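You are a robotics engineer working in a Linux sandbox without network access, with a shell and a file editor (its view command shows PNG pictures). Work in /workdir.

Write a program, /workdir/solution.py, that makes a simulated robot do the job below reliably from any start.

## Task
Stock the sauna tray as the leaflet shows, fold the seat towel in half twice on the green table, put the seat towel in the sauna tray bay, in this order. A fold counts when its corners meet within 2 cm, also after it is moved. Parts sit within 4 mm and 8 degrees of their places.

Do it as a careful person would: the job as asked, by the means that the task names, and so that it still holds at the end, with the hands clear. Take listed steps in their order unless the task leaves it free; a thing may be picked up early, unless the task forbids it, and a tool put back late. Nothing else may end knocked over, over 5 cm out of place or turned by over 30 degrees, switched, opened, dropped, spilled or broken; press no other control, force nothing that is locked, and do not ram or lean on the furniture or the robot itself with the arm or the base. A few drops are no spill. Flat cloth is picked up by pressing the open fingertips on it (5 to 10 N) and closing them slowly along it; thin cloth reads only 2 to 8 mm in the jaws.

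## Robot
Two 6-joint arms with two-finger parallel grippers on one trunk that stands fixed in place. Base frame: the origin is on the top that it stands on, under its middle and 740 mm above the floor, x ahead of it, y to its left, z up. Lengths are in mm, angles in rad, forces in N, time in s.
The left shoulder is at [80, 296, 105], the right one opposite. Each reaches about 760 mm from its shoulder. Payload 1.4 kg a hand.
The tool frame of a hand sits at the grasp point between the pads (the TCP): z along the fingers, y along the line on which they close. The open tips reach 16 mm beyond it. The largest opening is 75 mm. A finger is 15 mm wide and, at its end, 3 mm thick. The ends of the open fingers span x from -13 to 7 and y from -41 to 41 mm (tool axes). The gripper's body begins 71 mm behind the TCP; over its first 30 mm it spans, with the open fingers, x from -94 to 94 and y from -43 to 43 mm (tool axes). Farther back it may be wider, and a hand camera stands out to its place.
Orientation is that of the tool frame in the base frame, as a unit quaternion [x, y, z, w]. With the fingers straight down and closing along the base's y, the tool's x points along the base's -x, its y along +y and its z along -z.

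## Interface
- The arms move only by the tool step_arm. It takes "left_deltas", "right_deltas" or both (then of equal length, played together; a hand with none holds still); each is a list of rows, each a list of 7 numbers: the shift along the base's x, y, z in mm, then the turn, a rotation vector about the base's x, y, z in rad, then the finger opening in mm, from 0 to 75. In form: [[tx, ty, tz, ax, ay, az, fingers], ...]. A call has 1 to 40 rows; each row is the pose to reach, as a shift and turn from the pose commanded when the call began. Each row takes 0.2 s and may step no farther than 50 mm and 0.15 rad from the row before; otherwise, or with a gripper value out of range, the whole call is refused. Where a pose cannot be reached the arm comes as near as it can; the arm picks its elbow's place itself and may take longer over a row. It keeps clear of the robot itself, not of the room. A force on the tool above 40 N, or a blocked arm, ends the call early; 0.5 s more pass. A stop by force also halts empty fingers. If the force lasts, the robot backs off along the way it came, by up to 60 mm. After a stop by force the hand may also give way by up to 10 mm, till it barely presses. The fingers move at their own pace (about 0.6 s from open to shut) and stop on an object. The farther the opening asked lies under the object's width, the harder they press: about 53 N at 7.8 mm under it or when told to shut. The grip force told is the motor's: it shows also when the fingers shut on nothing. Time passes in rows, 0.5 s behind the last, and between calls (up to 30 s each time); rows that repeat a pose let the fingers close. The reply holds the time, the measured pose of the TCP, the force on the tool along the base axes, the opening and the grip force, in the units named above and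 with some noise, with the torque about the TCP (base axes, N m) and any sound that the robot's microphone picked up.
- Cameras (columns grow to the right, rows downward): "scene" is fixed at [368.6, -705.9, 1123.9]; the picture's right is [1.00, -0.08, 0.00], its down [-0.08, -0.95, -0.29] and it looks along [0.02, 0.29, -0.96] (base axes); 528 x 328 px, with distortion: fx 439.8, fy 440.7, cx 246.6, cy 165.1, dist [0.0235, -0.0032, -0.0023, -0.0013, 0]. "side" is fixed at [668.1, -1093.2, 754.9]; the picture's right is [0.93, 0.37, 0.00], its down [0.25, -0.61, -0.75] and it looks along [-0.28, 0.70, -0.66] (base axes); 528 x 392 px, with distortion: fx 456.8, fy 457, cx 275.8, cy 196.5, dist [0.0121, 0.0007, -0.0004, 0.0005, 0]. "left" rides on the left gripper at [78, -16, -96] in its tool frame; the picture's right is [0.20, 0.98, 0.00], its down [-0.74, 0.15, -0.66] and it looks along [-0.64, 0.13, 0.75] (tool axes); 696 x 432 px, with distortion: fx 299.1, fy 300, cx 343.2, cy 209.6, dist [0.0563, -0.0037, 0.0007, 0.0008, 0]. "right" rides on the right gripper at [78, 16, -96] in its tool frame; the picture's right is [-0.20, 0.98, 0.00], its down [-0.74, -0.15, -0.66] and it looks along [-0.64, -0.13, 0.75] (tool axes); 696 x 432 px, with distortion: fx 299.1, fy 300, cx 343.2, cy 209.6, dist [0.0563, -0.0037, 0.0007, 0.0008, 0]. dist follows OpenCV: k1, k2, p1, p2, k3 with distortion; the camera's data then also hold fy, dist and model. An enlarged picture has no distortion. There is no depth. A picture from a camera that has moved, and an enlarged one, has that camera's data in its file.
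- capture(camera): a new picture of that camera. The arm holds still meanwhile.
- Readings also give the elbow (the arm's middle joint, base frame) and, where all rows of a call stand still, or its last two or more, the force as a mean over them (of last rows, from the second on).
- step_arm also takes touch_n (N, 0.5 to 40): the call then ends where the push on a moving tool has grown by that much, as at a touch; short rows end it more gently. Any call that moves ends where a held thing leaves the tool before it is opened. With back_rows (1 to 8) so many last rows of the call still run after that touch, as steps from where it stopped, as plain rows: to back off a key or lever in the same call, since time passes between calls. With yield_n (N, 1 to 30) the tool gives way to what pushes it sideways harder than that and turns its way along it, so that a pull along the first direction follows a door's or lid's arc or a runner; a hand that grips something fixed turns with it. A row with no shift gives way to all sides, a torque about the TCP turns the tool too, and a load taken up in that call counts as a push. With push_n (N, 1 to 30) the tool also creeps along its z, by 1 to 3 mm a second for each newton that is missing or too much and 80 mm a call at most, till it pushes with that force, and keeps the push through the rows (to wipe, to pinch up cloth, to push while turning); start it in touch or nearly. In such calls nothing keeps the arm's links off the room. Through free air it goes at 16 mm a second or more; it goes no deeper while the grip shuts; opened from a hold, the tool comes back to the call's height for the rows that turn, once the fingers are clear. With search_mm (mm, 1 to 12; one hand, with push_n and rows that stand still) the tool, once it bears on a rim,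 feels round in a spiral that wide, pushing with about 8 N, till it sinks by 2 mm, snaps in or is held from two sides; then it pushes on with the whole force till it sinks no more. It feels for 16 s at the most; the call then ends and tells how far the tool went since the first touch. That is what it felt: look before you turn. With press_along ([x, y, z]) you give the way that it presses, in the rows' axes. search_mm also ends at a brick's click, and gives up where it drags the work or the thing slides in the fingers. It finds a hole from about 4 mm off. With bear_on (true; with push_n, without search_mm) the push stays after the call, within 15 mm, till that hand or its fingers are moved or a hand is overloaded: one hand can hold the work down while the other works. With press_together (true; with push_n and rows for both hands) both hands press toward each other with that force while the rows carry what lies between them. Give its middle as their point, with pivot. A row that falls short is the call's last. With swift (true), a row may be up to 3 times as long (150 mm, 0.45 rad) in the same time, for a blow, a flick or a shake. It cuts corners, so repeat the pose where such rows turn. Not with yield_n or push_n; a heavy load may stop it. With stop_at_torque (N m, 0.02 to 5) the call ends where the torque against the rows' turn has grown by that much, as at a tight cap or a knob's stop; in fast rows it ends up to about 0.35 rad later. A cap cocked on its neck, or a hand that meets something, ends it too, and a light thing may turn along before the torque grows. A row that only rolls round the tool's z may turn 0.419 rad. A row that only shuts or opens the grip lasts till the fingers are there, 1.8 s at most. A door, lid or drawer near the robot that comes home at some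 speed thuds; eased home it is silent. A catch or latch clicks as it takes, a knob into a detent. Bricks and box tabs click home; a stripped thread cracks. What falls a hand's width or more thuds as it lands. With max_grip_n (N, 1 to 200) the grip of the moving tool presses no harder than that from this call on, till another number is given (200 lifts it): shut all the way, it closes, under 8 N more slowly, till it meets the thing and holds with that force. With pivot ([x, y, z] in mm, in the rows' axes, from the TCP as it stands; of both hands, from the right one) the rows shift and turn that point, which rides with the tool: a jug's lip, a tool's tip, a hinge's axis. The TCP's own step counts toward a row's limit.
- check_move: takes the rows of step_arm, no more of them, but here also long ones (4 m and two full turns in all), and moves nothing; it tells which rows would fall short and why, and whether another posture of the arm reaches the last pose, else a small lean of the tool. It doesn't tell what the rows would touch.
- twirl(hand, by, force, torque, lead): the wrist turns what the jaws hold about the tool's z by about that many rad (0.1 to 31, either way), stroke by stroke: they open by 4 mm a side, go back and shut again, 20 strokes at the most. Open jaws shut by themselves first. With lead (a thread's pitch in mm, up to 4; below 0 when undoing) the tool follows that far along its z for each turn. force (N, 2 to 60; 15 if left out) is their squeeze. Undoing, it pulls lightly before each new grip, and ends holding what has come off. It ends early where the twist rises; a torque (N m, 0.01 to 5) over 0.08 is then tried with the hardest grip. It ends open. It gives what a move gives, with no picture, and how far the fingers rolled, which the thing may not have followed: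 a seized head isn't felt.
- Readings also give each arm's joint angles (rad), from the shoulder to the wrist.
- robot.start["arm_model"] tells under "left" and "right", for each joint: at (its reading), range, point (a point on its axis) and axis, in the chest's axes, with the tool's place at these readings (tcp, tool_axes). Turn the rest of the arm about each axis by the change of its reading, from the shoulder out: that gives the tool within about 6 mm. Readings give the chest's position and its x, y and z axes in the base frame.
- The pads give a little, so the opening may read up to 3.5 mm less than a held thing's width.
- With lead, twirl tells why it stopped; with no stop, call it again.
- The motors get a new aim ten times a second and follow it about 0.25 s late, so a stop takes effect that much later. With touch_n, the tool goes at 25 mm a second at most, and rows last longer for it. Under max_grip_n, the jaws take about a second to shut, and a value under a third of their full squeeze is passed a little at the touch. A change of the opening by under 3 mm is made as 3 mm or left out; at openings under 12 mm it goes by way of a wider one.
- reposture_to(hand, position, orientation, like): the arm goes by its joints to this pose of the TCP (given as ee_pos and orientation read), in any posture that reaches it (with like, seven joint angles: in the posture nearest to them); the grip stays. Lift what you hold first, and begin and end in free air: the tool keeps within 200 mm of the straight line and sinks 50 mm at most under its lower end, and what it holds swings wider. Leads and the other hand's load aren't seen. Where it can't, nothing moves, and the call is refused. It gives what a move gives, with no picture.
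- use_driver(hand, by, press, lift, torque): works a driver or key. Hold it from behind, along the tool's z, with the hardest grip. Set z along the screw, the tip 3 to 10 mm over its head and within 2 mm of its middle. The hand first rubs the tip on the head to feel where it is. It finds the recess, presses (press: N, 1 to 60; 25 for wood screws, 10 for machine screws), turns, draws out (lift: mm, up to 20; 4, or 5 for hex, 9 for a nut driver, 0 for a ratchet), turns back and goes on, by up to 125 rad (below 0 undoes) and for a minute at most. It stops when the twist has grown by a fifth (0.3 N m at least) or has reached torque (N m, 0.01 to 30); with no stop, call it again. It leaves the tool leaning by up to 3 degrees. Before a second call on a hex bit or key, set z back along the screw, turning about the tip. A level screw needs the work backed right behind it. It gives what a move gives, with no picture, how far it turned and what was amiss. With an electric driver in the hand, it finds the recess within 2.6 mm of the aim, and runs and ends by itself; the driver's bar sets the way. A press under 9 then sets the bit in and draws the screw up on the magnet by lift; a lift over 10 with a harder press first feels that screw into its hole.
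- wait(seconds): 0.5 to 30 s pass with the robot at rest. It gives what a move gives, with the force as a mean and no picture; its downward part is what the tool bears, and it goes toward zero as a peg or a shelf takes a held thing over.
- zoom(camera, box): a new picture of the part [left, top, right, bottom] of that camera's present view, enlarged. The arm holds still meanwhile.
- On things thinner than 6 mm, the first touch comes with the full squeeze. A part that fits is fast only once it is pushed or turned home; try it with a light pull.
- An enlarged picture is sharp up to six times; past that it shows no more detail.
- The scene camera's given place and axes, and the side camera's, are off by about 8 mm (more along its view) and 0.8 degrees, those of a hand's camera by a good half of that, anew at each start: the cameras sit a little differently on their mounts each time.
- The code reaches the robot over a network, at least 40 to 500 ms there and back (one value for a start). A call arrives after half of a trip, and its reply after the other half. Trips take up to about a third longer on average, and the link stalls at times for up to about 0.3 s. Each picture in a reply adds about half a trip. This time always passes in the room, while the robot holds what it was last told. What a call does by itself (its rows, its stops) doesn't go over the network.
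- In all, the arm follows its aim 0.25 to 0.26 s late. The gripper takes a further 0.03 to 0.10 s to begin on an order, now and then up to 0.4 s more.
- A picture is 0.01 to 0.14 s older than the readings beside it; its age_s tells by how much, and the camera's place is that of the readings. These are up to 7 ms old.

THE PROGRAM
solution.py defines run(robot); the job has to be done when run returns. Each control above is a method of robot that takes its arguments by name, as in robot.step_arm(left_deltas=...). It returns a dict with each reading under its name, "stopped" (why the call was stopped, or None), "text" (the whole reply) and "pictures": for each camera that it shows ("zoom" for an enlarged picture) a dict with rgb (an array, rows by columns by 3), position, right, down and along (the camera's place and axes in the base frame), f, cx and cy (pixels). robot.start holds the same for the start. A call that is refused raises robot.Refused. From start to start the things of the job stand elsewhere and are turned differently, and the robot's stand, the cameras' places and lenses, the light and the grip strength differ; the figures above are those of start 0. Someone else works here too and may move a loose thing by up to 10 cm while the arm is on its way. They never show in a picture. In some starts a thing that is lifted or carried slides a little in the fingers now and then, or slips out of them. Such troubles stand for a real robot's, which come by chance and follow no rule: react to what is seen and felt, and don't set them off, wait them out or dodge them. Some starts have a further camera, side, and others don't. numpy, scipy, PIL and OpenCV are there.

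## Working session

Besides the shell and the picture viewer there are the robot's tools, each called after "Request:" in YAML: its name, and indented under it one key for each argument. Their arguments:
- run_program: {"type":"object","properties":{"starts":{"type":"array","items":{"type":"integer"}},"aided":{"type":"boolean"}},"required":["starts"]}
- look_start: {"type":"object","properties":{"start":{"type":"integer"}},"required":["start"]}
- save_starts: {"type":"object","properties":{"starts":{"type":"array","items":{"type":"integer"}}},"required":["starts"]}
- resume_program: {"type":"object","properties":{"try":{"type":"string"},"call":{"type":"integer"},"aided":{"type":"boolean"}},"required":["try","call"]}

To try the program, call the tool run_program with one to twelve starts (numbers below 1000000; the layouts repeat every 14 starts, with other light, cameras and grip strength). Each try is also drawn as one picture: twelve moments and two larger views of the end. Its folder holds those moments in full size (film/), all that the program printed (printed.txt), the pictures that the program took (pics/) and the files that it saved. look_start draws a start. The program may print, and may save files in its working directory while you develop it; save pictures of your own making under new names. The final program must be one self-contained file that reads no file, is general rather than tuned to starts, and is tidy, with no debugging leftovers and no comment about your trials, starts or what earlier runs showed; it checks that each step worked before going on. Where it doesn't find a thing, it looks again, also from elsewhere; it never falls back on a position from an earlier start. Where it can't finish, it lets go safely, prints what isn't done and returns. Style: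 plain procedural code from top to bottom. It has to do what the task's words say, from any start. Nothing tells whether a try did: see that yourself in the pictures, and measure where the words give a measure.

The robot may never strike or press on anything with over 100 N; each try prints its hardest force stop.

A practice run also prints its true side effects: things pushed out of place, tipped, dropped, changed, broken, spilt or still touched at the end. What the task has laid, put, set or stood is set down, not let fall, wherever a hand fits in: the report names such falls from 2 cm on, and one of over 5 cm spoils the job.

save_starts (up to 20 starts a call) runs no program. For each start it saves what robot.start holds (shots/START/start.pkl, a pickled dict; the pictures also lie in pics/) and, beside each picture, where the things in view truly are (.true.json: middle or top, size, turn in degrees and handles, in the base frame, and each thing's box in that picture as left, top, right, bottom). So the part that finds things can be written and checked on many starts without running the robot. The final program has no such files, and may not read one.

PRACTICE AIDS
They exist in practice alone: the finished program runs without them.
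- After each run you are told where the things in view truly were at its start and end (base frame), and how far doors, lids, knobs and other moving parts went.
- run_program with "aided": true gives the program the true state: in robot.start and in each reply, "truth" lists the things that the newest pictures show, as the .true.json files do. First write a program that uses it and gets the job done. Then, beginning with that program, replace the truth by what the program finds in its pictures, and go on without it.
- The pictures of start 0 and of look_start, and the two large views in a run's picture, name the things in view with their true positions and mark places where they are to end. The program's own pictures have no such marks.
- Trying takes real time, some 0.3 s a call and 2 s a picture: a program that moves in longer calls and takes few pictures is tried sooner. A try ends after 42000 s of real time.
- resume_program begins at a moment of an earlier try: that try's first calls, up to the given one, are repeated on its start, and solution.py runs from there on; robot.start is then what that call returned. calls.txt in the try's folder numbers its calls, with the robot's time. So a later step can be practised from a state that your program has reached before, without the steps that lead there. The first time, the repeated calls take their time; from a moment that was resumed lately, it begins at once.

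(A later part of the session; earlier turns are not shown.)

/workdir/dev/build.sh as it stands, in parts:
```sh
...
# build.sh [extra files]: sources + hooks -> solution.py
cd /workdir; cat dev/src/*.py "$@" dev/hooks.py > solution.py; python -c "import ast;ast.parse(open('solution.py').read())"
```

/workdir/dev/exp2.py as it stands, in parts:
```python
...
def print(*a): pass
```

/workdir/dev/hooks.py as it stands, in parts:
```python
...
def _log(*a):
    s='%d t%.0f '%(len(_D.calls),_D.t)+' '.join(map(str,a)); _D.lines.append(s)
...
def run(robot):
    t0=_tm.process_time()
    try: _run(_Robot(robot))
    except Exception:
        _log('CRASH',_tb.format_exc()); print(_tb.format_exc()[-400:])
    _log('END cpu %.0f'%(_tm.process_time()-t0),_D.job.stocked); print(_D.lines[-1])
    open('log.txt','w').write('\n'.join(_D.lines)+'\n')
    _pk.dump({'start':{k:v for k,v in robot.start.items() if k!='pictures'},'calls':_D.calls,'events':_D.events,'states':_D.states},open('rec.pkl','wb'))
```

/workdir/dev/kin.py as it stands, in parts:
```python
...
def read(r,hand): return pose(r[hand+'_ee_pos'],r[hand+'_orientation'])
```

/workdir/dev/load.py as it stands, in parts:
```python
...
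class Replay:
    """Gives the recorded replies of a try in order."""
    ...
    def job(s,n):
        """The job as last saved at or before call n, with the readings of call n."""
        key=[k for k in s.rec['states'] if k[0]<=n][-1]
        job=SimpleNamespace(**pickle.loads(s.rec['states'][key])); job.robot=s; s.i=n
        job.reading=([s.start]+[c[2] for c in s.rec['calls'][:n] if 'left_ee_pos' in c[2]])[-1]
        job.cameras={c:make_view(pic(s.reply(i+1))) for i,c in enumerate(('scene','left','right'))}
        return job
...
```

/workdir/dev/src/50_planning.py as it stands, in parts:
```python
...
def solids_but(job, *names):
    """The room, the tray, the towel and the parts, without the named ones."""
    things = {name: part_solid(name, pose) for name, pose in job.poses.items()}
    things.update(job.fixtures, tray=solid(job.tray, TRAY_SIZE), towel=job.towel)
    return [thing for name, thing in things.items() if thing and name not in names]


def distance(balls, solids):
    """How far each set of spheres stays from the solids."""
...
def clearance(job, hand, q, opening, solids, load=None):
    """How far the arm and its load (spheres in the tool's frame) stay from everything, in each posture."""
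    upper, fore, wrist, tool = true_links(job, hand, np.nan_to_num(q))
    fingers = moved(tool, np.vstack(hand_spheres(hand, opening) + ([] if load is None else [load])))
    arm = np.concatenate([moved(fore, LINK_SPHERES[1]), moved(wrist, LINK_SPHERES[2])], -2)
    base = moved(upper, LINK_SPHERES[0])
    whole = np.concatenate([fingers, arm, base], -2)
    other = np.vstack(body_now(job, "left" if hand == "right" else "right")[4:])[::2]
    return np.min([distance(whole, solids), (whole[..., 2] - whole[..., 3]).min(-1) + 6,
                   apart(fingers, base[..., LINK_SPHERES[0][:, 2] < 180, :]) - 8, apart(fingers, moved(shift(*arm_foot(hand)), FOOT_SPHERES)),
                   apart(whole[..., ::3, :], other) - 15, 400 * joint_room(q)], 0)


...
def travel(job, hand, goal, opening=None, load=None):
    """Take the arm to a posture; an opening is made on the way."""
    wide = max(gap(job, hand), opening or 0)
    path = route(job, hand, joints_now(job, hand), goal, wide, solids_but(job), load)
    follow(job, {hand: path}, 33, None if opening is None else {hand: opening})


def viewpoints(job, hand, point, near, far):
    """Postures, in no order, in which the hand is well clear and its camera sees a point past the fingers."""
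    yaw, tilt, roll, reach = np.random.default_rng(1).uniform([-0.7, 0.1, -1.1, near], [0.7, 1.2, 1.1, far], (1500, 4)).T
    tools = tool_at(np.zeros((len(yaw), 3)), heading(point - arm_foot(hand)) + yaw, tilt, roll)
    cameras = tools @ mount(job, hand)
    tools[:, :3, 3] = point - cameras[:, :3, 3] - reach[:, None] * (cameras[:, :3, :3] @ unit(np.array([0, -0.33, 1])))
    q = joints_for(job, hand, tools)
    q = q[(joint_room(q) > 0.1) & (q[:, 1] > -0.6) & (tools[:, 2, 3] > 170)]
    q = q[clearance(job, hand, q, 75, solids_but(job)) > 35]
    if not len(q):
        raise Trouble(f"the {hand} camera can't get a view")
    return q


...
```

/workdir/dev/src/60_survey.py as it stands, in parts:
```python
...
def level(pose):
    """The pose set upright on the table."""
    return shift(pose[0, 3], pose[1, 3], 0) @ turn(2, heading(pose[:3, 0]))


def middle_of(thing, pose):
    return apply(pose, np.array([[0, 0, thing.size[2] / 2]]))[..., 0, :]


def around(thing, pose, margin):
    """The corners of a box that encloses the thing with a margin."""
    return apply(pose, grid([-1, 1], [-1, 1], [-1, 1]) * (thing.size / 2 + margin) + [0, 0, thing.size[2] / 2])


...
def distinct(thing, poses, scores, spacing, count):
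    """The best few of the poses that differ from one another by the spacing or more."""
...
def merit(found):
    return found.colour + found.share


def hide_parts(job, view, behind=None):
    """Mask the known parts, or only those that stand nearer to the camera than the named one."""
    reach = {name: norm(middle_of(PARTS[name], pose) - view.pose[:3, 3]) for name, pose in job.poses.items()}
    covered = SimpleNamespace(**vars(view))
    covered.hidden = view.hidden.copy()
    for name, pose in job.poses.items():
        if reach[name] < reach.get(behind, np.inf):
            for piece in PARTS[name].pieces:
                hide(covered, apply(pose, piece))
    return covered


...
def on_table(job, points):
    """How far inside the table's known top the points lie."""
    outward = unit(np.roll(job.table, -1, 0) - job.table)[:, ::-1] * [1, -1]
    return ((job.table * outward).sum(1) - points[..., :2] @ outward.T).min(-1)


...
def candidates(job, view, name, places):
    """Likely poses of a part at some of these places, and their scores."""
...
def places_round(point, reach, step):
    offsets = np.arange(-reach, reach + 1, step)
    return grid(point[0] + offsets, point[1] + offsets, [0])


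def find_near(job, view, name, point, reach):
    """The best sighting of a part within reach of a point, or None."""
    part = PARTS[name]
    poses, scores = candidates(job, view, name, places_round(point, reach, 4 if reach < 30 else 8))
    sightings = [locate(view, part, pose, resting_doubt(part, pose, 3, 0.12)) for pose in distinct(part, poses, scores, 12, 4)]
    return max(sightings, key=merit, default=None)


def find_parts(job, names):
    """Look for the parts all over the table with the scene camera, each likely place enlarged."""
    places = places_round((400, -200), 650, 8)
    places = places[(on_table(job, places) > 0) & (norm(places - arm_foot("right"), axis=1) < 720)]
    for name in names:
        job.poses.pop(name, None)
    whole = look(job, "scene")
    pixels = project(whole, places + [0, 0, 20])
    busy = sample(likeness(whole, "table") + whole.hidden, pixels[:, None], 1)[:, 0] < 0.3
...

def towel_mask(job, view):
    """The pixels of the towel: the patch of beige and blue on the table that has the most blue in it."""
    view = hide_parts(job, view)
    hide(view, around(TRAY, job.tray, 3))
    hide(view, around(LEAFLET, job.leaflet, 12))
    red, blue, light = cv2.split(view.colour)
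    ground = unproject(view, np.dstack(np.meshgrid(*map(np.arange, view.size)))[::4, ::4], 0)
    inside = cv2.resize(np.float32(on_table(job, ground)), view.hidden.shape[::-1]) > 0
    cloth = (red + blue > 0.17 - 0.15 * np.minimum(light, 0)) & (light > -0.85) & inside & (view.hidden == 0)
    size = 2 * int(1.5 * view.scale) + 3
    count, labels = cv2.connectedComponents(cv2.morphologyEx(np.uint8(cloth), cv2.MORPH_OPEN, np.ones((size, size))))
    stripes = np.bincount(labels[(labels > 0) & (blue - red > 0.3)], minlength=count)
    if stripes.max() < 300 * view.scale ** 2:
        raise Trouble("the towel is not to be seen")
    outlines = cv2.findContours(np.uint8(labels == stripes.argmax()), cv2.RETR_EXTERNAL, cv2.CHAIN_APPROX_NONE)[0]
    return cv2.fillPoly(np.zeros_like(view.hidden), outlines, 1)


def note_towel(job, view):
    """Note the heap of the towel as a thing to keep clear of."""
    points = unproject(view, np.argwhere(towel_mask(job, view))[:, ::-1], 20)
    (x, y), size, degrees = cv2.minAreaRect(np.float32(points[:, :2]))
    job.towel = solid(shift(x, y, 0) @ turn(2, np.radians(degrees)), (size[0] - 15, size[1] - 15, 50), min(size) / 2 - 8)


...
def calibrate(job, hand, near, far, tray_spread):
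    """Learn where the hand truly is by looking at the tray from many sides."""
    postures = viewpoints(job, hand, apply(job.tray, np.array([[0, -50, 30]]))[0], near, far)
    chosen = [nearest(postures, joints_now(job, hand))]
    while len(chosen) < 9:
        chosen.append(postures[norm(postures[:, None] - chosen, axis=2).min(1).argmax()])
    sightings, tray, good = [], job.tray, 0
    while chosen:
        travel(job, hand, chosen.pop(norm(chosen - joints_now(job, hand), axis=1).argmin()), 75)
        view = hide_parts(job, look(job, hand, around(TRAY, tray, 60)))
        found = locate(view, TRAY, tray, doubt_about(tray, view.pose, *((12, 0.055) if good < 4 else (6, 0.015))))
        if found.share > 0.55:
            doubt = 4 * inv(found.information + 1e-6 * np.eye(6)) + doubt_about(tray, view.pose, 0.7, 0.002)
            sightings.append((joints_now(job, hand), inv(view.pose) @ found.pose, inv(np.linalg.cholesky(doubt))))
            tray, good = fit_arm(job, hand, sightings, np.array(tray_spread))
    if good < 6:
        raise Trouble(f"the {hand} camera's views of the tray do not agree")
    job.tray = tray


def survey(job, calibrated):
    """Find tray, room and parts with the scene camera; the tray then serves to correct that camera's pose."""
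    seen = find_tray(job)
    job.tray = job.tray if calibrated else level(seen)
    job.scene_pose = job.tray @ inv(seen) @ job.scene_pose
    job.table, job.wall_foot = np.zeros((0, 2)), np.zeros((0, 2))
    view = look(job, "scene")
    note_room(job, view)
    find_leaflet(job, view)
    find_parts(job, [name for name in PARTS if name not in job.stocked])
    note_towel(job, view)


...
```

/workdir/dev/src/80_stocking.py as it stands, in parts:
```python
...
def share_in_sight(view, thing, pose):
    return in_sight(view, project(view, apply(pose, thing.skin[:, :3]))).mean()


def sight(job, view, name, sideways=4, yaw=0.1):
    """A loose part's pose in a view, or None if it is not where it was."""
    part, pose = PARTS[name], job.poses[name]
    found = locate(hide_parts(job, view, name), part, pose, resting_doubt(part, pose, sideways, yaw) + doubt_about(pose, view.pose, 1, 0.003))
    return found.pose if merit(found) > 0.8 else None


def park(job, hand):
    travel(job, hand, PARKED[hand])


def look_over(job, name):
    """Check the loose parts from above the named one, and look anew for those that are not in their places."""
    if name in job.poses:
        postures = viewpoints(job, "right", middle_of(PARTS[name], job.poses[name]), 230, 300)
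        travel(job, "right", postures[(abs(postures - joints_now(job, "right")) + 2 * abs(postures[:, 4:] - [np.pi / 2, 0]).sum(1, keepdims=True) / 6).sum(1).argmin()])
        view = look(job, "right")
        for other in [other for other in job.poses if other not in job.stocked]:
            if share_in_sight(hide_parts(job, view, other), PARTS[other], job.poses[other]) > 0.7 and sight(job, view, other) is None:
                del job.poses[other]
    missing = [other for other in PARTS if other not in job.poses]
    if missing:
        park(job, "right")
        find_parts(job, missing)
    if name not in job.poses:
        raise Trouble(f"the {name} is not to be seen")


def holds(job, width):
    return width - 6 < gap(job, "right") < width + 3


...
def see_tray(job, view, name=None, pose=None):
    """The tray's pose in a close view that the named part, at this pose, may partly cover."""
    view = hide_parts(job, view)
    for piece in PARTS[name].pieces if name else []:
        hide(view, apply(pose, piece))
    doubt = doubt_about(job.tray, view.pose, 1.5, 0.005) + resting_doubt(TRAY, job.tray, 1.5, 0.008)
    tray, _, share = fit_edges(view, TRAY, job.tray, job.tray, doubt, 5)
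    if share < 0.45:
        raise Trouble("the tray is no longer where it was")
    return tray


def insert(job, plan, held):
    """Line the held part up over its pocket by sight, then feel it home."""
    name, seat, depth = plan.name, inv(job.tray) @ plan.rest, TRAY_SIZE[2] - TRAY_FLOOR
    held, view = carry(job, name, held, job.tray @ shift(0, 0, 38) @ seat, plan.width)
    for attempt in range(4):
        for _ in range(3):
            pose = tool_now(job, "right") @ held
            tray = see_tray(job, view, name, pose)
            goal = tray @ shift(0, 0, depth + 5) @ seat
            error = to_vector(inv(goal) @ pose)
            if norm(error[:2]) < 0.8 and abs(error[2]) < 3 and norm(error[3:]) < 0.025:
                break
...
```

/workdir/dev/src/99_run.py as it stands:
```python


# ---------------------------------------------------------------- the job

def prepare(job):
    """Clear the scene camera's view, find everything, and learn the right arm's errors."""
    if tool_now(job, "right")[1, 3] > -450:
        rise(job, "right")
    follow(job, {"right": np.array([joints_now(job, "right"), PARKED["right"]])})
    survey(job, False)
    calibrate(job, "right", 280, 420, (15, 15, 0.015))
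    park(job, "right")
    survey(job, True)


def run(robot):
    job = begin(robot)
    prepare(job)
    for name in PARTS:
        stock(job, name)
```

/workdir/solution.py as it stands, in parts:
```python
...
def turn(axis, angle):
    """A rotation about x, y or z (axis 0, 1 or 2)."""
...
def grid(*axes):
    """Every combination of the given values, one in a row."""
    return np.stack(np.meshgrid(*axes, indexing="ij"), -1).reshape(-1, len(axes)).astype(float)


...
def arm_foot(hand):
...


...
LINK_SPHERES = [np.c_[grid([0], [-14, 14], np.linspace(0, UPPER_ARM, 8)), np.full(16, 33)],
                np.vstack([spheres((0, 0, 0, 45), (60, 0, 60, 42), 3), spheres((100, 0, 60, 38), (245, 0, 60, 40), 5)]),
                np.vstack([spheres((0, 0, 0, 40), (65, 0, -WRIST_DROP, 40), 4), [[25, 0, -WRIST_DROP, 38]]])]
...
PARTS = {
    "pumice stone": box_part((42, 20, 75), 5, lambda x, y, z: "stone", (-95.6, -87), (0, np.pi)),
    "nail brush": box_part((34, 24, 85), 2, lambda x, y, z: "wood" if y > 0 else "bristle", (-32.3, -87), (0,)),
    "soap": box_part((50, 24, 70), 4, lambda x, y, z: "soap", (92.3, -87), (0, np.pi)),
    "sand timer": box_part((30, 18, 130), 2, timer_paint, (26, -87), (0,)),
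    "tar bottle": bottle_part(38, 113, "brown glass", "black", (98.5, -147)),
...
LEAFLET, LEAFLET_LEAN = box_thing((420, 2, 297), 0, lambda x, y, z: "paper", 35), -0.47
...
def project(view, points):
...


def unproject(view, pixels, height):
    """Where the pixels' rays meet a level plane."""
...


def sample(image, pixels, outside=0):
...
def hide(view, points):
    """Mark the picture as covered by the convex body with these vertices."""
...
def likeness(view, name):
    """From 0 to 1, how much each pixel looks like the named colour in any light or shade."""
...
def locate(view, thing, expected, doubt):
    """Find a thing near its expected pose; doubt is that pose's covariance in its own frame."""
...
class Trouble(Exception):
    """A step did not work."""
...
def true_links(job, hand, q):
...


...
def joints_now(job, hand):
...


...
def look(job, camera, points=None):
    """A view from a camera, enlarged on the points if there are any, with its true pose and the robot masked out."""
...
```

View /workdir/tmp/m.png

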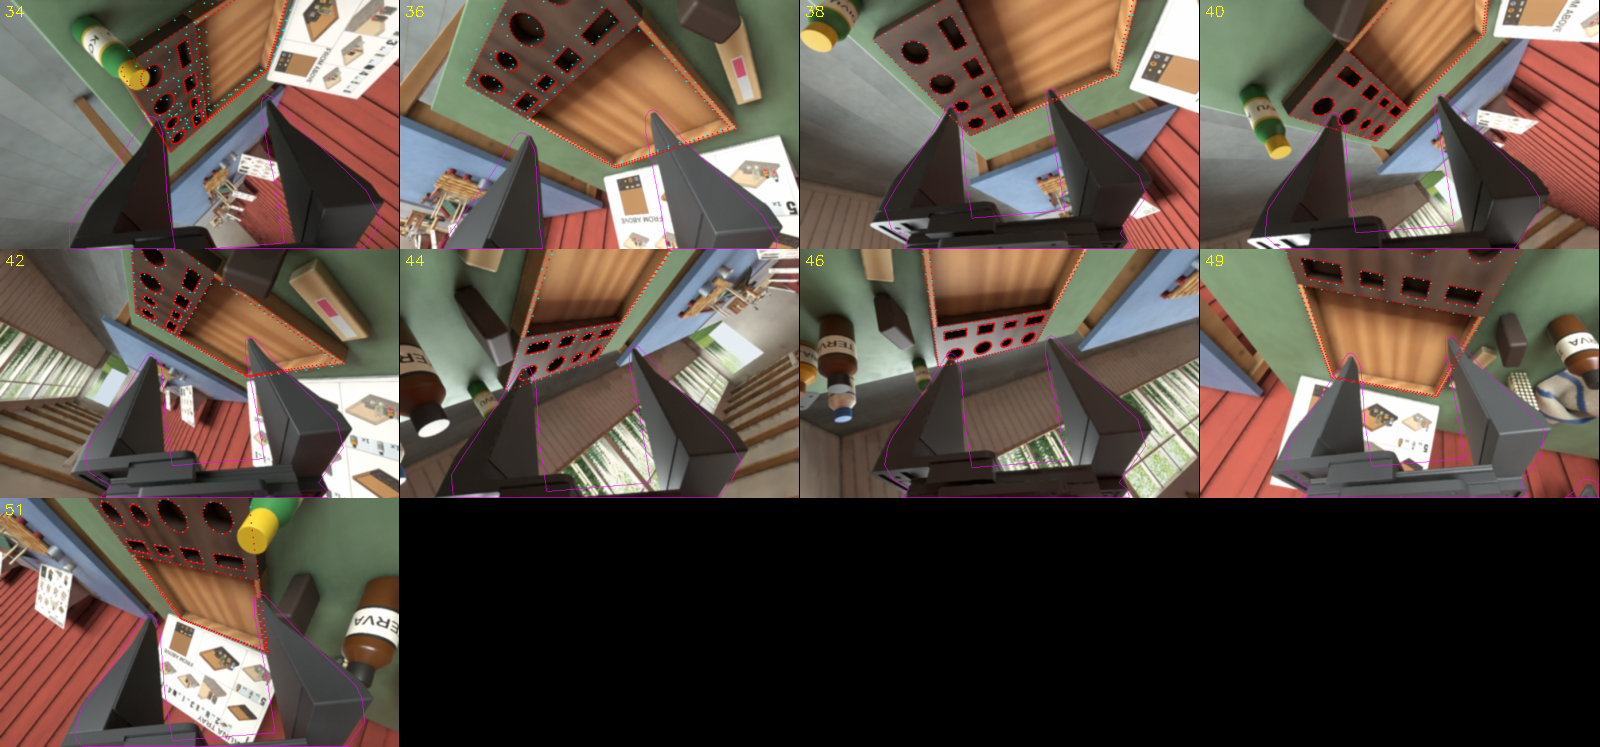

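```bash
cd /workdir && python - <<'EOF'
p='dev/src/60_survey.py';s=open(p).read()
a=s.index("def find_parts(");b=s.index("def towel_mask(")
s=s[:a]+'''def find_parts(job, camera):
    """Look all over the table for the parts whose places are not known, with each likely place enlarged."""
    places = places_round((400, -200), 650, 8)
    places = places[(on_table(job, places) > 0) & (norm(places - arm_foot("right"), axis=1) < 720)]
    whole = hide_parts(job, look(job, camera))
    places = places[norm(places - whole.pose[:3, 3], axis=1) < 2.2 * whole.pose[2, 3]]
    pixels = project(whole, places + [0, 0, 20])
    busy = sample(likeness(whole, "table") + whole.hidden, pixels[:, None], 1)[:, 0] < 0.3
    busy &= distance(np.c_[places + [0, 0, 20], np.zeros(len(places))][:, None], list(job.fixtures.values())) > 0
    tile_size = whole.size / (4.5 if camera == "scene" else 2)
    tiles, views = np.floor(pixels / tile_size), []
    for tile in np.unique(tiles[busy], axis=0):
        if (tiles[busy] == tile).all(1).sum() > 3:
            view = look(job, camera, unproject(whole, (tile + grid([-0.3, 1.3], [-0.3, 1.3])) * tile_size, 20))
            hide(view, around(LEAFLET, job.leaflet, 5))
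            views.append((view, places[(tiles == tile).all(1)]))
    for name in reversed(PARTS):
        if name in job.poses or not views:
            continue
        part, best = PARTS[name], None
        poses, scores = map(np.concatenate, zip(*[candidates(job, view, name, spots) for view, spots in views]))
        for pose in distinct(part, poses, scores, 1.2 * part.size[2], 7):
            close = hide_parts(job, look(job, camera, around(part, pose, 30)), pose)
            found = find_near(job, close, name, middle_of(part, pose), 16)
            if found and (best is None or merit(found) > merit(best)):
                best = found
            if best and merit(best) > 1.18:
                break
        if best and merit(best) > 1.0:
            job.poses[name] = best.pose


'''+s[b:]
s=s.replace('''def hide_parts(job, view, behind=None):
    """Mask the known parts, or only those that stand nearer to the camera than the named one."""
    reach = {name: norm(middle_of(PARTS[name], pose) - view.pose[:3, 3]) for name, pose in job.poses.items()}
    covered = SimpleNamespace(**vars(view))
    covered.hidden = view.hidden.copy()
    for name, pose in job.poses.items():
        if reach[name] < reach.get(behind, np.inf):
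''','''def hide_parts(job, view, behind=None):
    """Mask the known parts, or only those that stand nearer to the camera than the given pose."""
    covered = SimpleNamespace(**vars(view))
    covered.hidden = view.hidden.copy()
    for name, pose in job.poses.items():
        if behind is None or norm((pose - view.pose)[:2, 3]) < norm((behind - view.pose)[:2, 3]) - 1:
''')
s=s.replace('''    stripes = np.bincount(labels[(labels > 0) & (blue - red > 0.3)], minlength=count)
    if stripes.max() < 300 * view.scale ** 2:''','''    stripes = np.bincount(labels.ravel(), (np.clip(blue - red - 0.1, 0, 0.3) * (labels > 0)).ravel(), count)
    if stripes.max() < 30 * view.scale ** 2:''')
s=s.replace('''def note_towel(job, view):
    """Note the heap of the towel as a thing to keep clear of."""
    points = unproject(view, np.argwhere(towel_mask(job, view))[:, ::-1], 20)
''','''def see_towel(job, camera):
    """An enlarged view of the towel, and its pixels in it."""
    view = look(job, camera)
    points = unproject(view, np.argwhere(towel_mask(job, view))[:, ::-1], 0)
    view = look(job, camera, grid(*zip(points.min(0) - [70, 70, 0], points.max(0) + [70, 70, 0])))
    return view, towel_mask(job, view)


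def note_towel(job):
    """Note the heap of the towel as a thing to keep clear of."""
    view, mask = see_towel(job, "scene")
    points = unproject(view, np.argwhere(mask)[:, ::-1], 20)
''')
s=s.replace('''    job.tray = tray


def survey(job, calibrated):''','''    return tray


def shift_world(job, change):
    """Correct all that the scene camera has found by the same small move."""
    job.tray, job.leaflet, job.scene_pose = change @ [job.tray, job.leaflet, job.scene_pose]
    job.poses = {name: change @ pose for name, pose in job.poses.items()}
    job.table, job.wall_foot = (points @ change[:2, :2].T + change[:2, 3] for points in (job.table, job.wall_foot))
    for name, thing in dict(job.fixtures, towel=job.towel).items():
        if name != "trunk":
            thing.inverse = np.float32(thing.inverse @ inv(change))


def survey(job):''')
s=s.replace("    job.tray = job.tray if calibrated else level(seen)\n","    job.tray = level(seen)\n")
s=s.replace('''    find_parts(job, [name for name in PARTS if name not in job.stocked])
    note_towel(job, view)
''','''    find_parts(job, "scene")
    note_towel(job)
''')
s=s.replace('"""Learn where the hand truly is by looking at the tray from many sides."""','"""Learn where the hand truly is by looking at the tray from many sides. Gives the tray\'s pose that fits best."""')
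open(p,'w').write(s)

p='dev/src/50_planning.py';s=open(p).read()
s=s.replace('''    q = q[clearance(job, hand, q, 75, solids_but(job)) > 35]
''','''    room = clearance(job, hand, q, 75, solids_but(job))
    q = q[room > np.clip(room.max(initial=0) - 8, 10, 35)]
''')
s=s.replace("np.min([distance(whole, solids), (","np.min([distance(whole[..., :-len(LINK_SPHERES[0]), :], solids), 2 * distance(base, solids), (")
s=s.replace("[0.7, 1.2, 1.1, far]","[0.7, 1.0, 1.1, far]")
open(p,'w').write(s)

p='dev/src/80_stocking.py';s=open(p).read()
s=s.replace("locate(hide_parts(job, view, name), part","locate(hide_parts(job, view, pose), part").replace("hide_parts(job, view, other)","hide_parts(job, view, job.poses[other])")
a=s.index("def look_over(");b=s.index("def holds(")
s=s[:a]+'''def face(job, hand, point, near, far):
    """Take a hand's camera to a nearby view of the point, as much from above as can be."""
    postures = viewpoints(job, hand, point, near, far)
    slant = true_links(job, hand, postures)[3][:, 2, 2]
    effort = abs(postures - joints_now(job, hand)).sum(1) + abs(postures[:, 4:] - [np.pi / 2, 0]).sum(1) + 4 * slant
    travel(job, hand, postures[effort.argmin()])


def search(job, name):
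    """Look for the parts whose places are not known; for the named one also with the hand's camera."""
    park(job, "right")
    find_parts(job, "scene")
    for bearing, reach in ((0, 280), (-0.7, 300), (0.7, 300), (-0.5, 480), (0.2, 480)):
        if name not in job.poses:
            face(job, "right", arm_foot("right") * [1, 1, 0] + reach * turn(2, bearing)[:3, 0], 280, 380)
            find_parts(job, "right")
    if name not in job.poses:
        raise Trouble(f"the {name} is not to be seen")


def look_over(job, name):
    """Check the loose parts from above the named one, and look anew for those that are not in their places."""
    for _ in range(3):
        if name not in job.poses:
            search(job, name)
        face(job, "right", middle_of(PARTS[name], job.poses[name]), 230, 300)
        view, known = look(job, "right"), len(job.poses)
        for other, pose in list(job.poses.items()):
            close = norm(pose[:3, 3] - view.pose[:3, 3]) < 1.8 * view.pose[2, 3]
            if other not in job.stocked and (other == name or close and share_in_sight(hide_parts(job, view, pose), PARTS[other], pose) > 0.7):
                found = sight(job, view, other)
                if found is None:
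                    del job.poses[other]
                elif other == name:
                    job.poses[name] = found
        if len(job.poses) < len(PARTS):
            find_parts(job, "right")
        if len(job.poses) >= known and name in job.poses:
            return
        search(job, name)


'''+s[b:]
open(p,'w').write(s)

p='dev/src/99_run.py';s=open(p).read()
s=s.replace('''    survey(job, False)
    calibrate(job, "right", 280, 420, (15, 15, 0.015))
    park(job, "right")
    survey(job, True)
''','''    survey(job)
    shift_world(job, calibrate(job, "right", 280, 420, (15, 15, 0.015)) @ inv(job.tray))
''')
open(p,'w').write(s)
p='dev/hooks.py';s=open(p).read()
s=s.replace("print(_tb.format_exc()[-400:])","print(_tb.format_exc().strip().split('\\n')[-1])").replace("_log('CRASH',_tb.format_exc())","_log('CRASH',' < '.join(l.strip().replace('File \"solution.py\", line ','') for l in _tb.format_exc().split('\\n')[::-1] if l and (', line' in l or l[0]!=' ') and ' in g' not in l))")
open(p,'w').write(s)
EOF
dev/build.sh; cat > dev/rp.py <<'EOF'
# rp.py run : replay a try offline with the present sources, as far as the calls agree
exec(open('/workdir/dev/load.py').read())
exec(open('/workdir/dev/hooks.py').read())
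import os; R=Replay(sys.argv[1]); os.chdir('/workdir/tmp'); run(R)
EOF
python dev/rp.py 010_start1; tail -3 tmp/log.txt | cut -c1-300
```

```text
EOFError: (32, 'zoom')
31 t7 END cpu 8 []
31 t7   locate 31 scene tar bottle col 0.73 share 0.77 moved -11.2 5.4 -0.3 | 0.5 -0.2 1.4 err -3.4 6.9 -0.8
31 t7 CRASH EOFError: (32, 'zoom') < File "<string>", line 46, in call < File "<string>", line 14, in call < File "/workdir/dev/src/40_arms.py", line 124, in look < File "/workdir/dev/src/60_survey.py", line 165, in find_parts < File "/workdir/dev/src/60_survey.py", line 265, in survey < File "/work
31 t7 END cpu 8 []
```

Request:
run_program:
  starts: [0,1,4]
  aided: true

```text
start 0: the program ran to its end; ended at 176 s after 112 calls; force stops 0; side effects: none; picture: runs/011_start0/film.png
truly, at the start (base frame, mm): tar shampoo bottle middle [446.0, -172.0, 57.0], turned 150.0 degrees; lotion bottle middle [362.0, -381.0, 52.0], turned -80.0 degrees; birch scent bottle middle [277.0, -473.0, 49.0], turned 8.0 degrees; sauna honey bottle middle [161.0, -324.0, 40.0], turned -136.0 degrees; tar soap bar middle [194.0, -393.0, 35.0], turned -39.0 degrees; sauna sand timer middle [464.0, -266.0, 9.0], turned -49.0 degrees; nail brush middle [276.0, -357.0, 43.0], turned 11.0 degrees; pumice stone middle [342.0, -276.0, 38.0], turned -110.0 degrees; seat towel middle [214.0, -137.0, 21.0], its own corners [[191.0, -116.0, 3.0], [102.0, -80.0, 6.0], [129.0, -212.0, 8.0], [345.0, -72.0, 3.0]], 27% lying open; green table top [375.0, -191.0, 0.0], turned -45.0 degrees; sauna tray bay top [541.0, -463.0, 5.0], turned -45.0 degrees; sauna tray middle [502.0, -502.0, 15.0], turned -45.0 degrees
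truly, at the end (base frame, mm): tar shampoo bottle middle [446.0, -172.0, 57.0], turned 150.0 degrees; lotion bottle middle [362.0, -381.0, 52.0], turned -80.0 degrees; birch scent bottle middle [277.0, -473.0, 49.0], turned 8.0 degrees; sauna honey bottle middle [161.0, -324.0, 40.0], turned -136.0 degrees; tar soap bar middle [194.0, -393.0, 35.0], turned -39.0 degrees; sauna sand timer middle [464.0, -266.0, 9.0], turned -49.0 degrees; nail brush middle [417.0, -540.0, 49.0], turned -45.0 degrees; pumice stone middle [374.0, -497.0, 44.0], turned 136.0 degrees; seat towel middle [214.0, -137.0, 21.0], its own corners [[191.0, -116.0, 3.0], [102.0, -80.0, 6.0], [129.0, -212.0, 8.0], [345.0, -72.0, 3.0]], 27% lying open; green table top [375.0, -191.0, 0.0], turned -45.0 degrees; sauna tray bay top [541.0, -463.0, 5.0], turned -45.0 degrees; sauna tray middle [502.0, -502.0, 15.0], turned -45.0 degrees; leaflet middle [765.0, -281.0, 133.0], turned -47.0 degrees
<run_path>.Trouble: the right camera can't get a view
112 t176 END cpu 19 ['pumice stone', 'nail brush']

start 1: the program ran to its end; ended at 53 s after 54 calls; force stops 0; side effects: none; picture: runs/011_start1/film.png
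truly, at the start (base frame, mm): tar shampoo bottle middle [466.0, -176.0, 57.0], turned 115.0 degrees; lotion bottle middle [417.0, -241.0, 52.0], turned -8.0 degrees; birch scent bottle middle [280.0, -426.0, 49.0], turned 175.0 degrees; sauna honey bottle middle [140.0, -359.0, 40.0], turned -57.0 degrees; tar soap bar middle [357.0, -401.0, 35.0], turned -115.0 degrees; sauna sand timer middle [437.0, -313.0, 9.0], turned -37.0 degrees; nail brush middle [351.0, -314.0, 43.0], turned 159.0 degrees; pumice stone middle [233.0, -380.0, 38.0], turned -74.0 degrees; seat towel middle [233.0, -166.0, 21.0], its own corners [[197.0, -155.0, 3.0], [108.0, -168.0, 4.0], [208.0, -282.0, 5.0], [326.0, -29.0, 3.0]], 29% lying open; green table top [375.0, -191.0, 0.0], turned -45.0 degrees; sauna tray bay top [541.0, -463.0, 5.0], turned -45.0 degrees; sauna tray middle [502.0, -502.0, 15.0], turned -45.0 degrees
truly, at the end (base frame, mm): tar shampoo bottle middle [466.0, -176.0, 57.0], turned 115.0 degrees; lotion bottle middle [417.0, -241.0, 52.0], turned -8.0 degrees; birch scent bottle middle [280.0, -426.0, 49.0], turned 175.0 degrees; sauna honey bottle middle [140.0, -359.0, 40.0], turned -57.0 degrees; tar soap bar middle [357.0, -401.0, 35.0], turned -115.0 degrees; sauna sand timer middle [437.0, -313.0, 9.0], turned -37.0 degrees; nail brush middle [351.0, -314.0, 43.0], turned 159.0 degrees; pumice stone middle [233.0, -380.0, 38.0], turned -74.0 degrees; seat towel middle [233.0, -166.0, 21.0], its own corners [[197.0, -155.0, 3.0], [108.0, -168.0, 4.0], [208.0, -282.0, 5.0], [326.0, -29.0, 3.0]], 29% lying open; green table top [375.0, -191.0, 0.0], turned -45.0 degrees; sauna tray bay top [541.0, -463.0, 5.0], turned -45.0 degrees; sauna tray middle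 [502.0, -502.0, 15.0], turned -45.0 degrees; leaflet middle [750.0, -287.0, 133.0], turned -41.0 degrees
<run_path>.Trouble: the right camera can't get a view
54 t53 END cpu 21 []

start 4: the program ran to its end; ended at 86 s after 60 calls; force stops 0; side effects: st pumice is still touched; picture: runs/011_start4/film.png
truly, at the start (base frame, mm): tar shampoo bottle middle [276.0, -354.0, 57.0], turned 41.0 degrees; lotion bottle middle [181.0, -398.0, 52.0], turned 44.0 degrees; birch scent bottle middle [251.0, -510.0, 49.0], turned -149.0 degrees; sauna honey bottle middle [205.0, -336.0, 40.0], turned -26.0 degrees; tar soap bar middle [345.0, -394.0, 35.0], turned 67.0 degrees; sauna sand timer middle [434.0, -319.0, 9.0], turned -55.0 degrees; nail brush middle [361.0, -245.0, 43.0], turned -32.0 degrees; pumice stone middle [414.0, -196.0, 38.0], turned -63.0 degrees; seat towel middle [245.0, -123.0, 20.0], its own corners [[211.0, -122.0, 3.0], [119.0, -150.0, 8.0], [253.0, -246.0, 3.0], [328.0, 33.0, 3.0]], 31% lying open; green table top [375.0, -191.0, 0.0], turned -45.0 degrees; sauna tray bay top [541.0, -463.0, 5.0], turned -45.0 degrees; sauna tray middle [502.0, -502.0, 15.0], turned -45.0 degrees; leaflet middle [789.0, -281.0, 133.0], turned -49.0 degrees
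truly, at the end (base frame, mm): tar shampoo bottle middle [276.0, -354.0, 57.0], turned 41.0 degrees; lotion bottle middle [181.0, -398.0, 52.0], turned 44.0 degrees; birch scent bottle middle [251.0, -510.0, 49.0], turned -149.0 degrees; sauna honey bottle middle [205.0, -336.0, 40.0], turned -26.0 degrees; tar soap bar middle [329.0, -443.0, 35.0], turned 19.0 degrees; sauna sand timer middle [434.0, -319.0, 9.0], turned -55.0 degrees; nail brush middle [316.0, -287.0, 12.0], turned -53.0 degrees; pumice stone middle [377.0, -470.0, 80.0], turned 96.0 degrees; seat towel middle [245.0, -123.0, 20.0], its own corners [[211.0, -122.0, 3.0], [119.0, -150.0, 8.0], [253.0, -246.0, 3.0], [328.0, 33.0, 3.0]], 31% lying open; green table top [375.0, -191.0, 0.0], turned -45.0 degrees; sauna tray bay top [541.0, -463.0, 5.0], turned -45.0 degrees; sauna tray middle [502.0, -502.0, 15.0], turned -45.0 degrees; leaflet middle [789.0, -281.0, 133.0], turned -49.0 degrees
<run_path>.Trouble: the right hand can't reach along its way
60 t86 END cpu 18 []
```

```bash
cd /workdir && sed -n '/STOCK pumice/,/STOCK nail/p' runs/011_start0/log.txt | cut -c1-170; echo; sed -n '/STOCK pumice/,$p' runs/011_start4/log.txt | cut -c1-190
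```

```text
49 t58 STOCK pumice stone
49 t58 LOOK_OVER pumice stone
50 t60   step r 7 d -71.6 77.3 -7.3 at 308 -234 176 F -0 0 -1 gap 75.0 0.1  
51 t60   locate 51 right lotion bottle col 0.45 share 0.79 moved -3.0 2.8 0.2 | -0.2 0.1 0.3 err 0.9 2.1 -0.3
51 t60   locate 51 right honey bottle col 0.29 share 0.79 moved -2.6 1.2 -1.9 | -0.0 -0.1 1.2 err 1.7 0.1 -2.1
51 t60   locate 51 right birch bottle col 0.36 share 0.61 moved -3.1 3.4 -0.9 | 0.1 0.1 0.5 err 1.2 2.3 -0.9
51 t60   locate 51 right sand timer col 0.58 share 0.80 moved -2.8 0.0 -1.4 | 0.1 0.5 -0.0 err 1.5 -0.0 -0.6
51 t60   locate 51 right pumice stone col 0.69 share 0.75 moved -0.9 1.0 -2.4 | -0.2 0.3 -0.9 err 2.4 -1.4 -3.5
51 t60 PLAN pumice stone pocket 15 t0 h59 w20
51 t60 TAKE
52 t66   step r 20 d 4.0 -33.7 -46.6 at 311 -268 130 F -0 0 -1 gap 36.0 0.1  
53 t68   step r 7 d 34.2 -6.8 -19.7 at 346 -275 110 F -2 -1 0 gap 36.0 0.0  
54 t68   locate 54 right pumice stone col 0.79 share 0.65 moved 1.0 3.4 -2.5 | 0.5 -0.5 -0.5 err -0.2 0.3 -6.0
55 t70   step r 2 d -2.0 1.1 -17.1 at 346 -274 94 F 0 -0 -1 gap 36.0 0.0  
56 t71   step r 5 d -2.1 0.1 -41.2 at 343 -275 52 F 1 0 1 gap 36.0 0.0  
57 t72   step r 1 d 0.7 1.3 0.4 at 344 -273 52 F -1 -0 -0 gap 36.0 0.0  
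58 t74   step r 3 d 0.0 0.0 0.0 at 343 -272 52 F -1 -0 0 gap 19.4 25.9 {'max_grip_n': 30} 
59 t76   step r 4 d -0.3 -0.1 38.0 at 343 -273 89 F -0 -0 -1 gap 19.4 26.0  
60 t76   locate 60 right pumice stone col 0.52 share 0.53 moved -0.4 0.5 -3.0 | -0.1 0.6 -0.3 err -1.5 -1.6 7.3
60 t76 INSERT
61 t81   step r 20 d 60.1 -235.5 81.1 at 404 -508 170 F -2 1 -3 gap 19.4 26.0  
62 t82   step r 4 d -31.0 7.8 -66.1 at 373 -500 104 F -0 0 -1 gap 19.4 25.7  
63 t82   locate 63 right pumice stone col 0.54 share 0.72 moved -3.9 0.0 -3.8 | -0.0 1.4 -0.2 err 0.3 1.0 8.1
63 t82  tray -3.0 -0.6 0.2 foot -2.2 2.3 9.0 tilt 0.0 1.3 0.1
64 t84   step r 1 d -1.1 -2.1 -3.8 at 371 -500 102 F 1 -0 7 gap 19.4 26.0  
65 t85   step r 1 d 1.6 -1.7 -1.5 at 371 -501 102 F -2 2 3 gap 19.4 26.2  
66 t86   step r 1 d 1.2 -1.4 -0.9 at 372 -500 102 F -2 1 6 gap 19.4 26.2  
67 t86   locate 67 right pumice stone col 0.53 share 0.77 moved -0.3 0.0 -0.2 | 0.2 0.7 -0.2 err 0.5 1.1 6.4
67 t86  tray -2.8 -1.1 -0.7 foot -2.6 1.5 7.0 tilt 0.6 1.1 -0.4
68 t87   step r 1 d 0.4 -1.5 -1.8 at 372 -499 102 F 1 -1 12 gap 19.4 25.7  
69 t88   step r 1 d 0.6 -2.8 -1.2 at 372 -499 101 F 1 0 12 gap 19.4 25.9  
70 t88   step r 1 d 0.9 -2.8 -0.9 at 371 -501 101 F -2 2 10 gap 19.4 26.1  
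71 t88   locate 71 right pumice stone col 0.54 share 0.78 moved 0.2 0.2 -1.0 | 0.2 0.0 -0.1 err -0.3 -1.1 4.6
71 t88  tray -3.8 -2.6 -1.5 foot -2.1 1.2 5.7 tilt 0.3 0.5 0.2
72 t90   step r 1 d 0.4 -1.7 -0.6 at 371 -502 101 F -1 0 14 gap 19.4 26.1  
73 t91   step r 1 d 0.4 -1.7 -0.4 at 371 -502 101 F -1 2 14 gap 19.4 25.4  
74 t92   step r 1 d 0.7 -1.3 -0.0 at 371 -503 100 F 0 2 16 gap 19.6 26.1  
75 t92   locate 75 right pumice stone col 0.54 share 0.74 moved 0.0 0.8 0.2 | 0.7 -0.3 -0.1 err -0.4 -0.3 5.2
76 t97   step r 3 d 0.0 0.0 0.0 at 375 -504 80 F 2 -1 4 gap 19.4 26.0 {'push_n': 6, 'search_mm': 4} stopped in row 3 (right hand): it sank and bears again, or is held fro
77 t98   step r 3 d -3.5 0.7 20.3 at 373 -504 98 F 2 0 -1 gap 19.4 25.9  
78 t98   locate 78 right pumice stone col 0.49 share 0.73 moved -1.6 0.0 1.4 | 0.1 1.7 -0.1 err -0.2 0.3 8.0
78 t98  tray 0.5 0.7 1.0 foot -0.5 -0.6 2.2 tilt -0.4 2.1 -0.7
79 t99   step r 1 d -1.2 1.5 3.1 at 371 -503 101 F 2 -1 0 gap 19.4 25.9  
80 t100   step r 1 d 0.7 -0.5 -0.4 at 372 -502 101 F 1 -1 0 gap 19.4 26.8  
81 t100   locate 81 right pumice stone col 0.49 share 0.76 moved 0.5 -0.1 -1.4 | 0.1 -0.2 0.0 err 0.3 0.2 6.8
81 t100  tray 1.2 1.3 1.1 foot -0.2 -0.5 3.9 tilt 0.3 -0.1 0.0
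82 t120   step r 3 d 0.0 0.0 0.0 at 370 -503 78 F -1 0 5 gap 19.4 26.1 {'push_n': 6, 'search_mm': 4} 
82 t120 LET_GO
83 t121   step r 2 d 0.0 0.0 0.0 at 369 -505 76 F 0 0 2 gap 32.4 0.1  
84 t123   step r 5 d -3.1 4.1 54.8 at 364 -502 128 F -0 1 -0 gap 32.4 0.0  
84 t123 STOCK nail brush

47 t63 STOCK pumice stone
47 t63 LOOK_OVER pumice stone
48 t68   step r 15 d -52.3 132.3 -0.9 at 331 -194 181 F -2 -0 -0 gap 75.0 0.0  
49 t68   locate 49 right tar bottle col 0.45 share 0.59 moved 0.1 -0.3 0.0 | 0.0 -0.0 -0.2 err 1.7 -3.8 -1.8
49 t68   locate 49 right sand timer col 0.61 share 0.85 moved -4.3 0.7 1.6 | 0.1 1.2 0.1 err 1.5 -1.9 -0.8
49 t68   locate 49 right soap col 0.62 share 0.69 moved 0.1 -1.0 -2.1 | -0.2 -0.4 0.7 err 2.2 -4.5 -3.2
49 t68   locate 49 right nail brush col 0.75 share 0.61 moved 6.3 1.0 -1.7 | 0.4 -0.1 -0.0 err 6.9 -8.5 -2.6
49 t68   locate 49 right pumice stone col 0.69 share 0.66 moved 0.1 -1.5 -0.3 | -0.0 -0.1 1.9 err 2.9 -1.8 -2.0
49 t68 PLAN pumice stone pocket 15 t0 h59 w20
49 t68 TAKE
50 t71   step r 8 d 85.9 1.1 -66.1 at 416 -192 115 F -1 1 -0 gap 36.0 0.0  
51 t71   locate 51 right pumice stone col 0.56 share 0.74 moved -1.5 2.7 0.1 | 0.0 -0.0 -0.7 err 1.2 -4.4 -1.9
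52 t73   step r 2 d -1.4 -3.2 -15.3 at 414 -195 99 F 1 0 -0 gap 36.0 0.1  
53 t74   step r 4 d 1.6 0.3 -38.7 at 415 -195 62 F -1 -0 0 gap 36.0 0.0  
54 t75   step r 1 d 0.3 -0.0 -2.3 at 416 -195 59 F -1 -0 -0 gap 36.0 0.1  
55 t77   step r 3 d 0.0 0.0 0.0 at 416 -195 58 F -1 0 0 gap 19.4 28.2 {'max_grip_n': 30} 
56 t79   step r 4 d -0.1 -0.0 38.0 at 417 -195 94 F -0 -1 -1 gap 19.4 28.2  
57 t79   locate 57 right pumice stone col 0.27 share 0.85 moved 0.5 0.9 0.4 | 0.1 0.1 0.5 err 0.6 -4.0 -0.7
57 t79 INSERT
58 t84   step r 20 d -42.6 -229.6 5.3 at 374 -423 101 F 0 0 -0 gap 19.4 27.7  
59 t86   step r 14 d -2.8 -83.4 4.7 at 376 -479 103 F 2 -0 -1 gap 19.4 27.9  
60 t86   locate 60 right pumice stone col 0.62 share 0.75 moved 0.7 -0.6 0.5 | -0.2 -0.6 0.2 err 0.0 -5.9 -0.6
60 t86  tray -1.8 -3.3 0.9 foot -16.5 21.7 10.5 tilt -0.2 -0.5 -39.3
60 t86 CRASH <run_path>.Trouble: the right hand can't reach along its way < 581, in straight < 598, in settle < 1343, in insert < 1365, in stock < 1385, in run < 1448, in run < Traceback (mo
60 t86 END cpu 18 []
```

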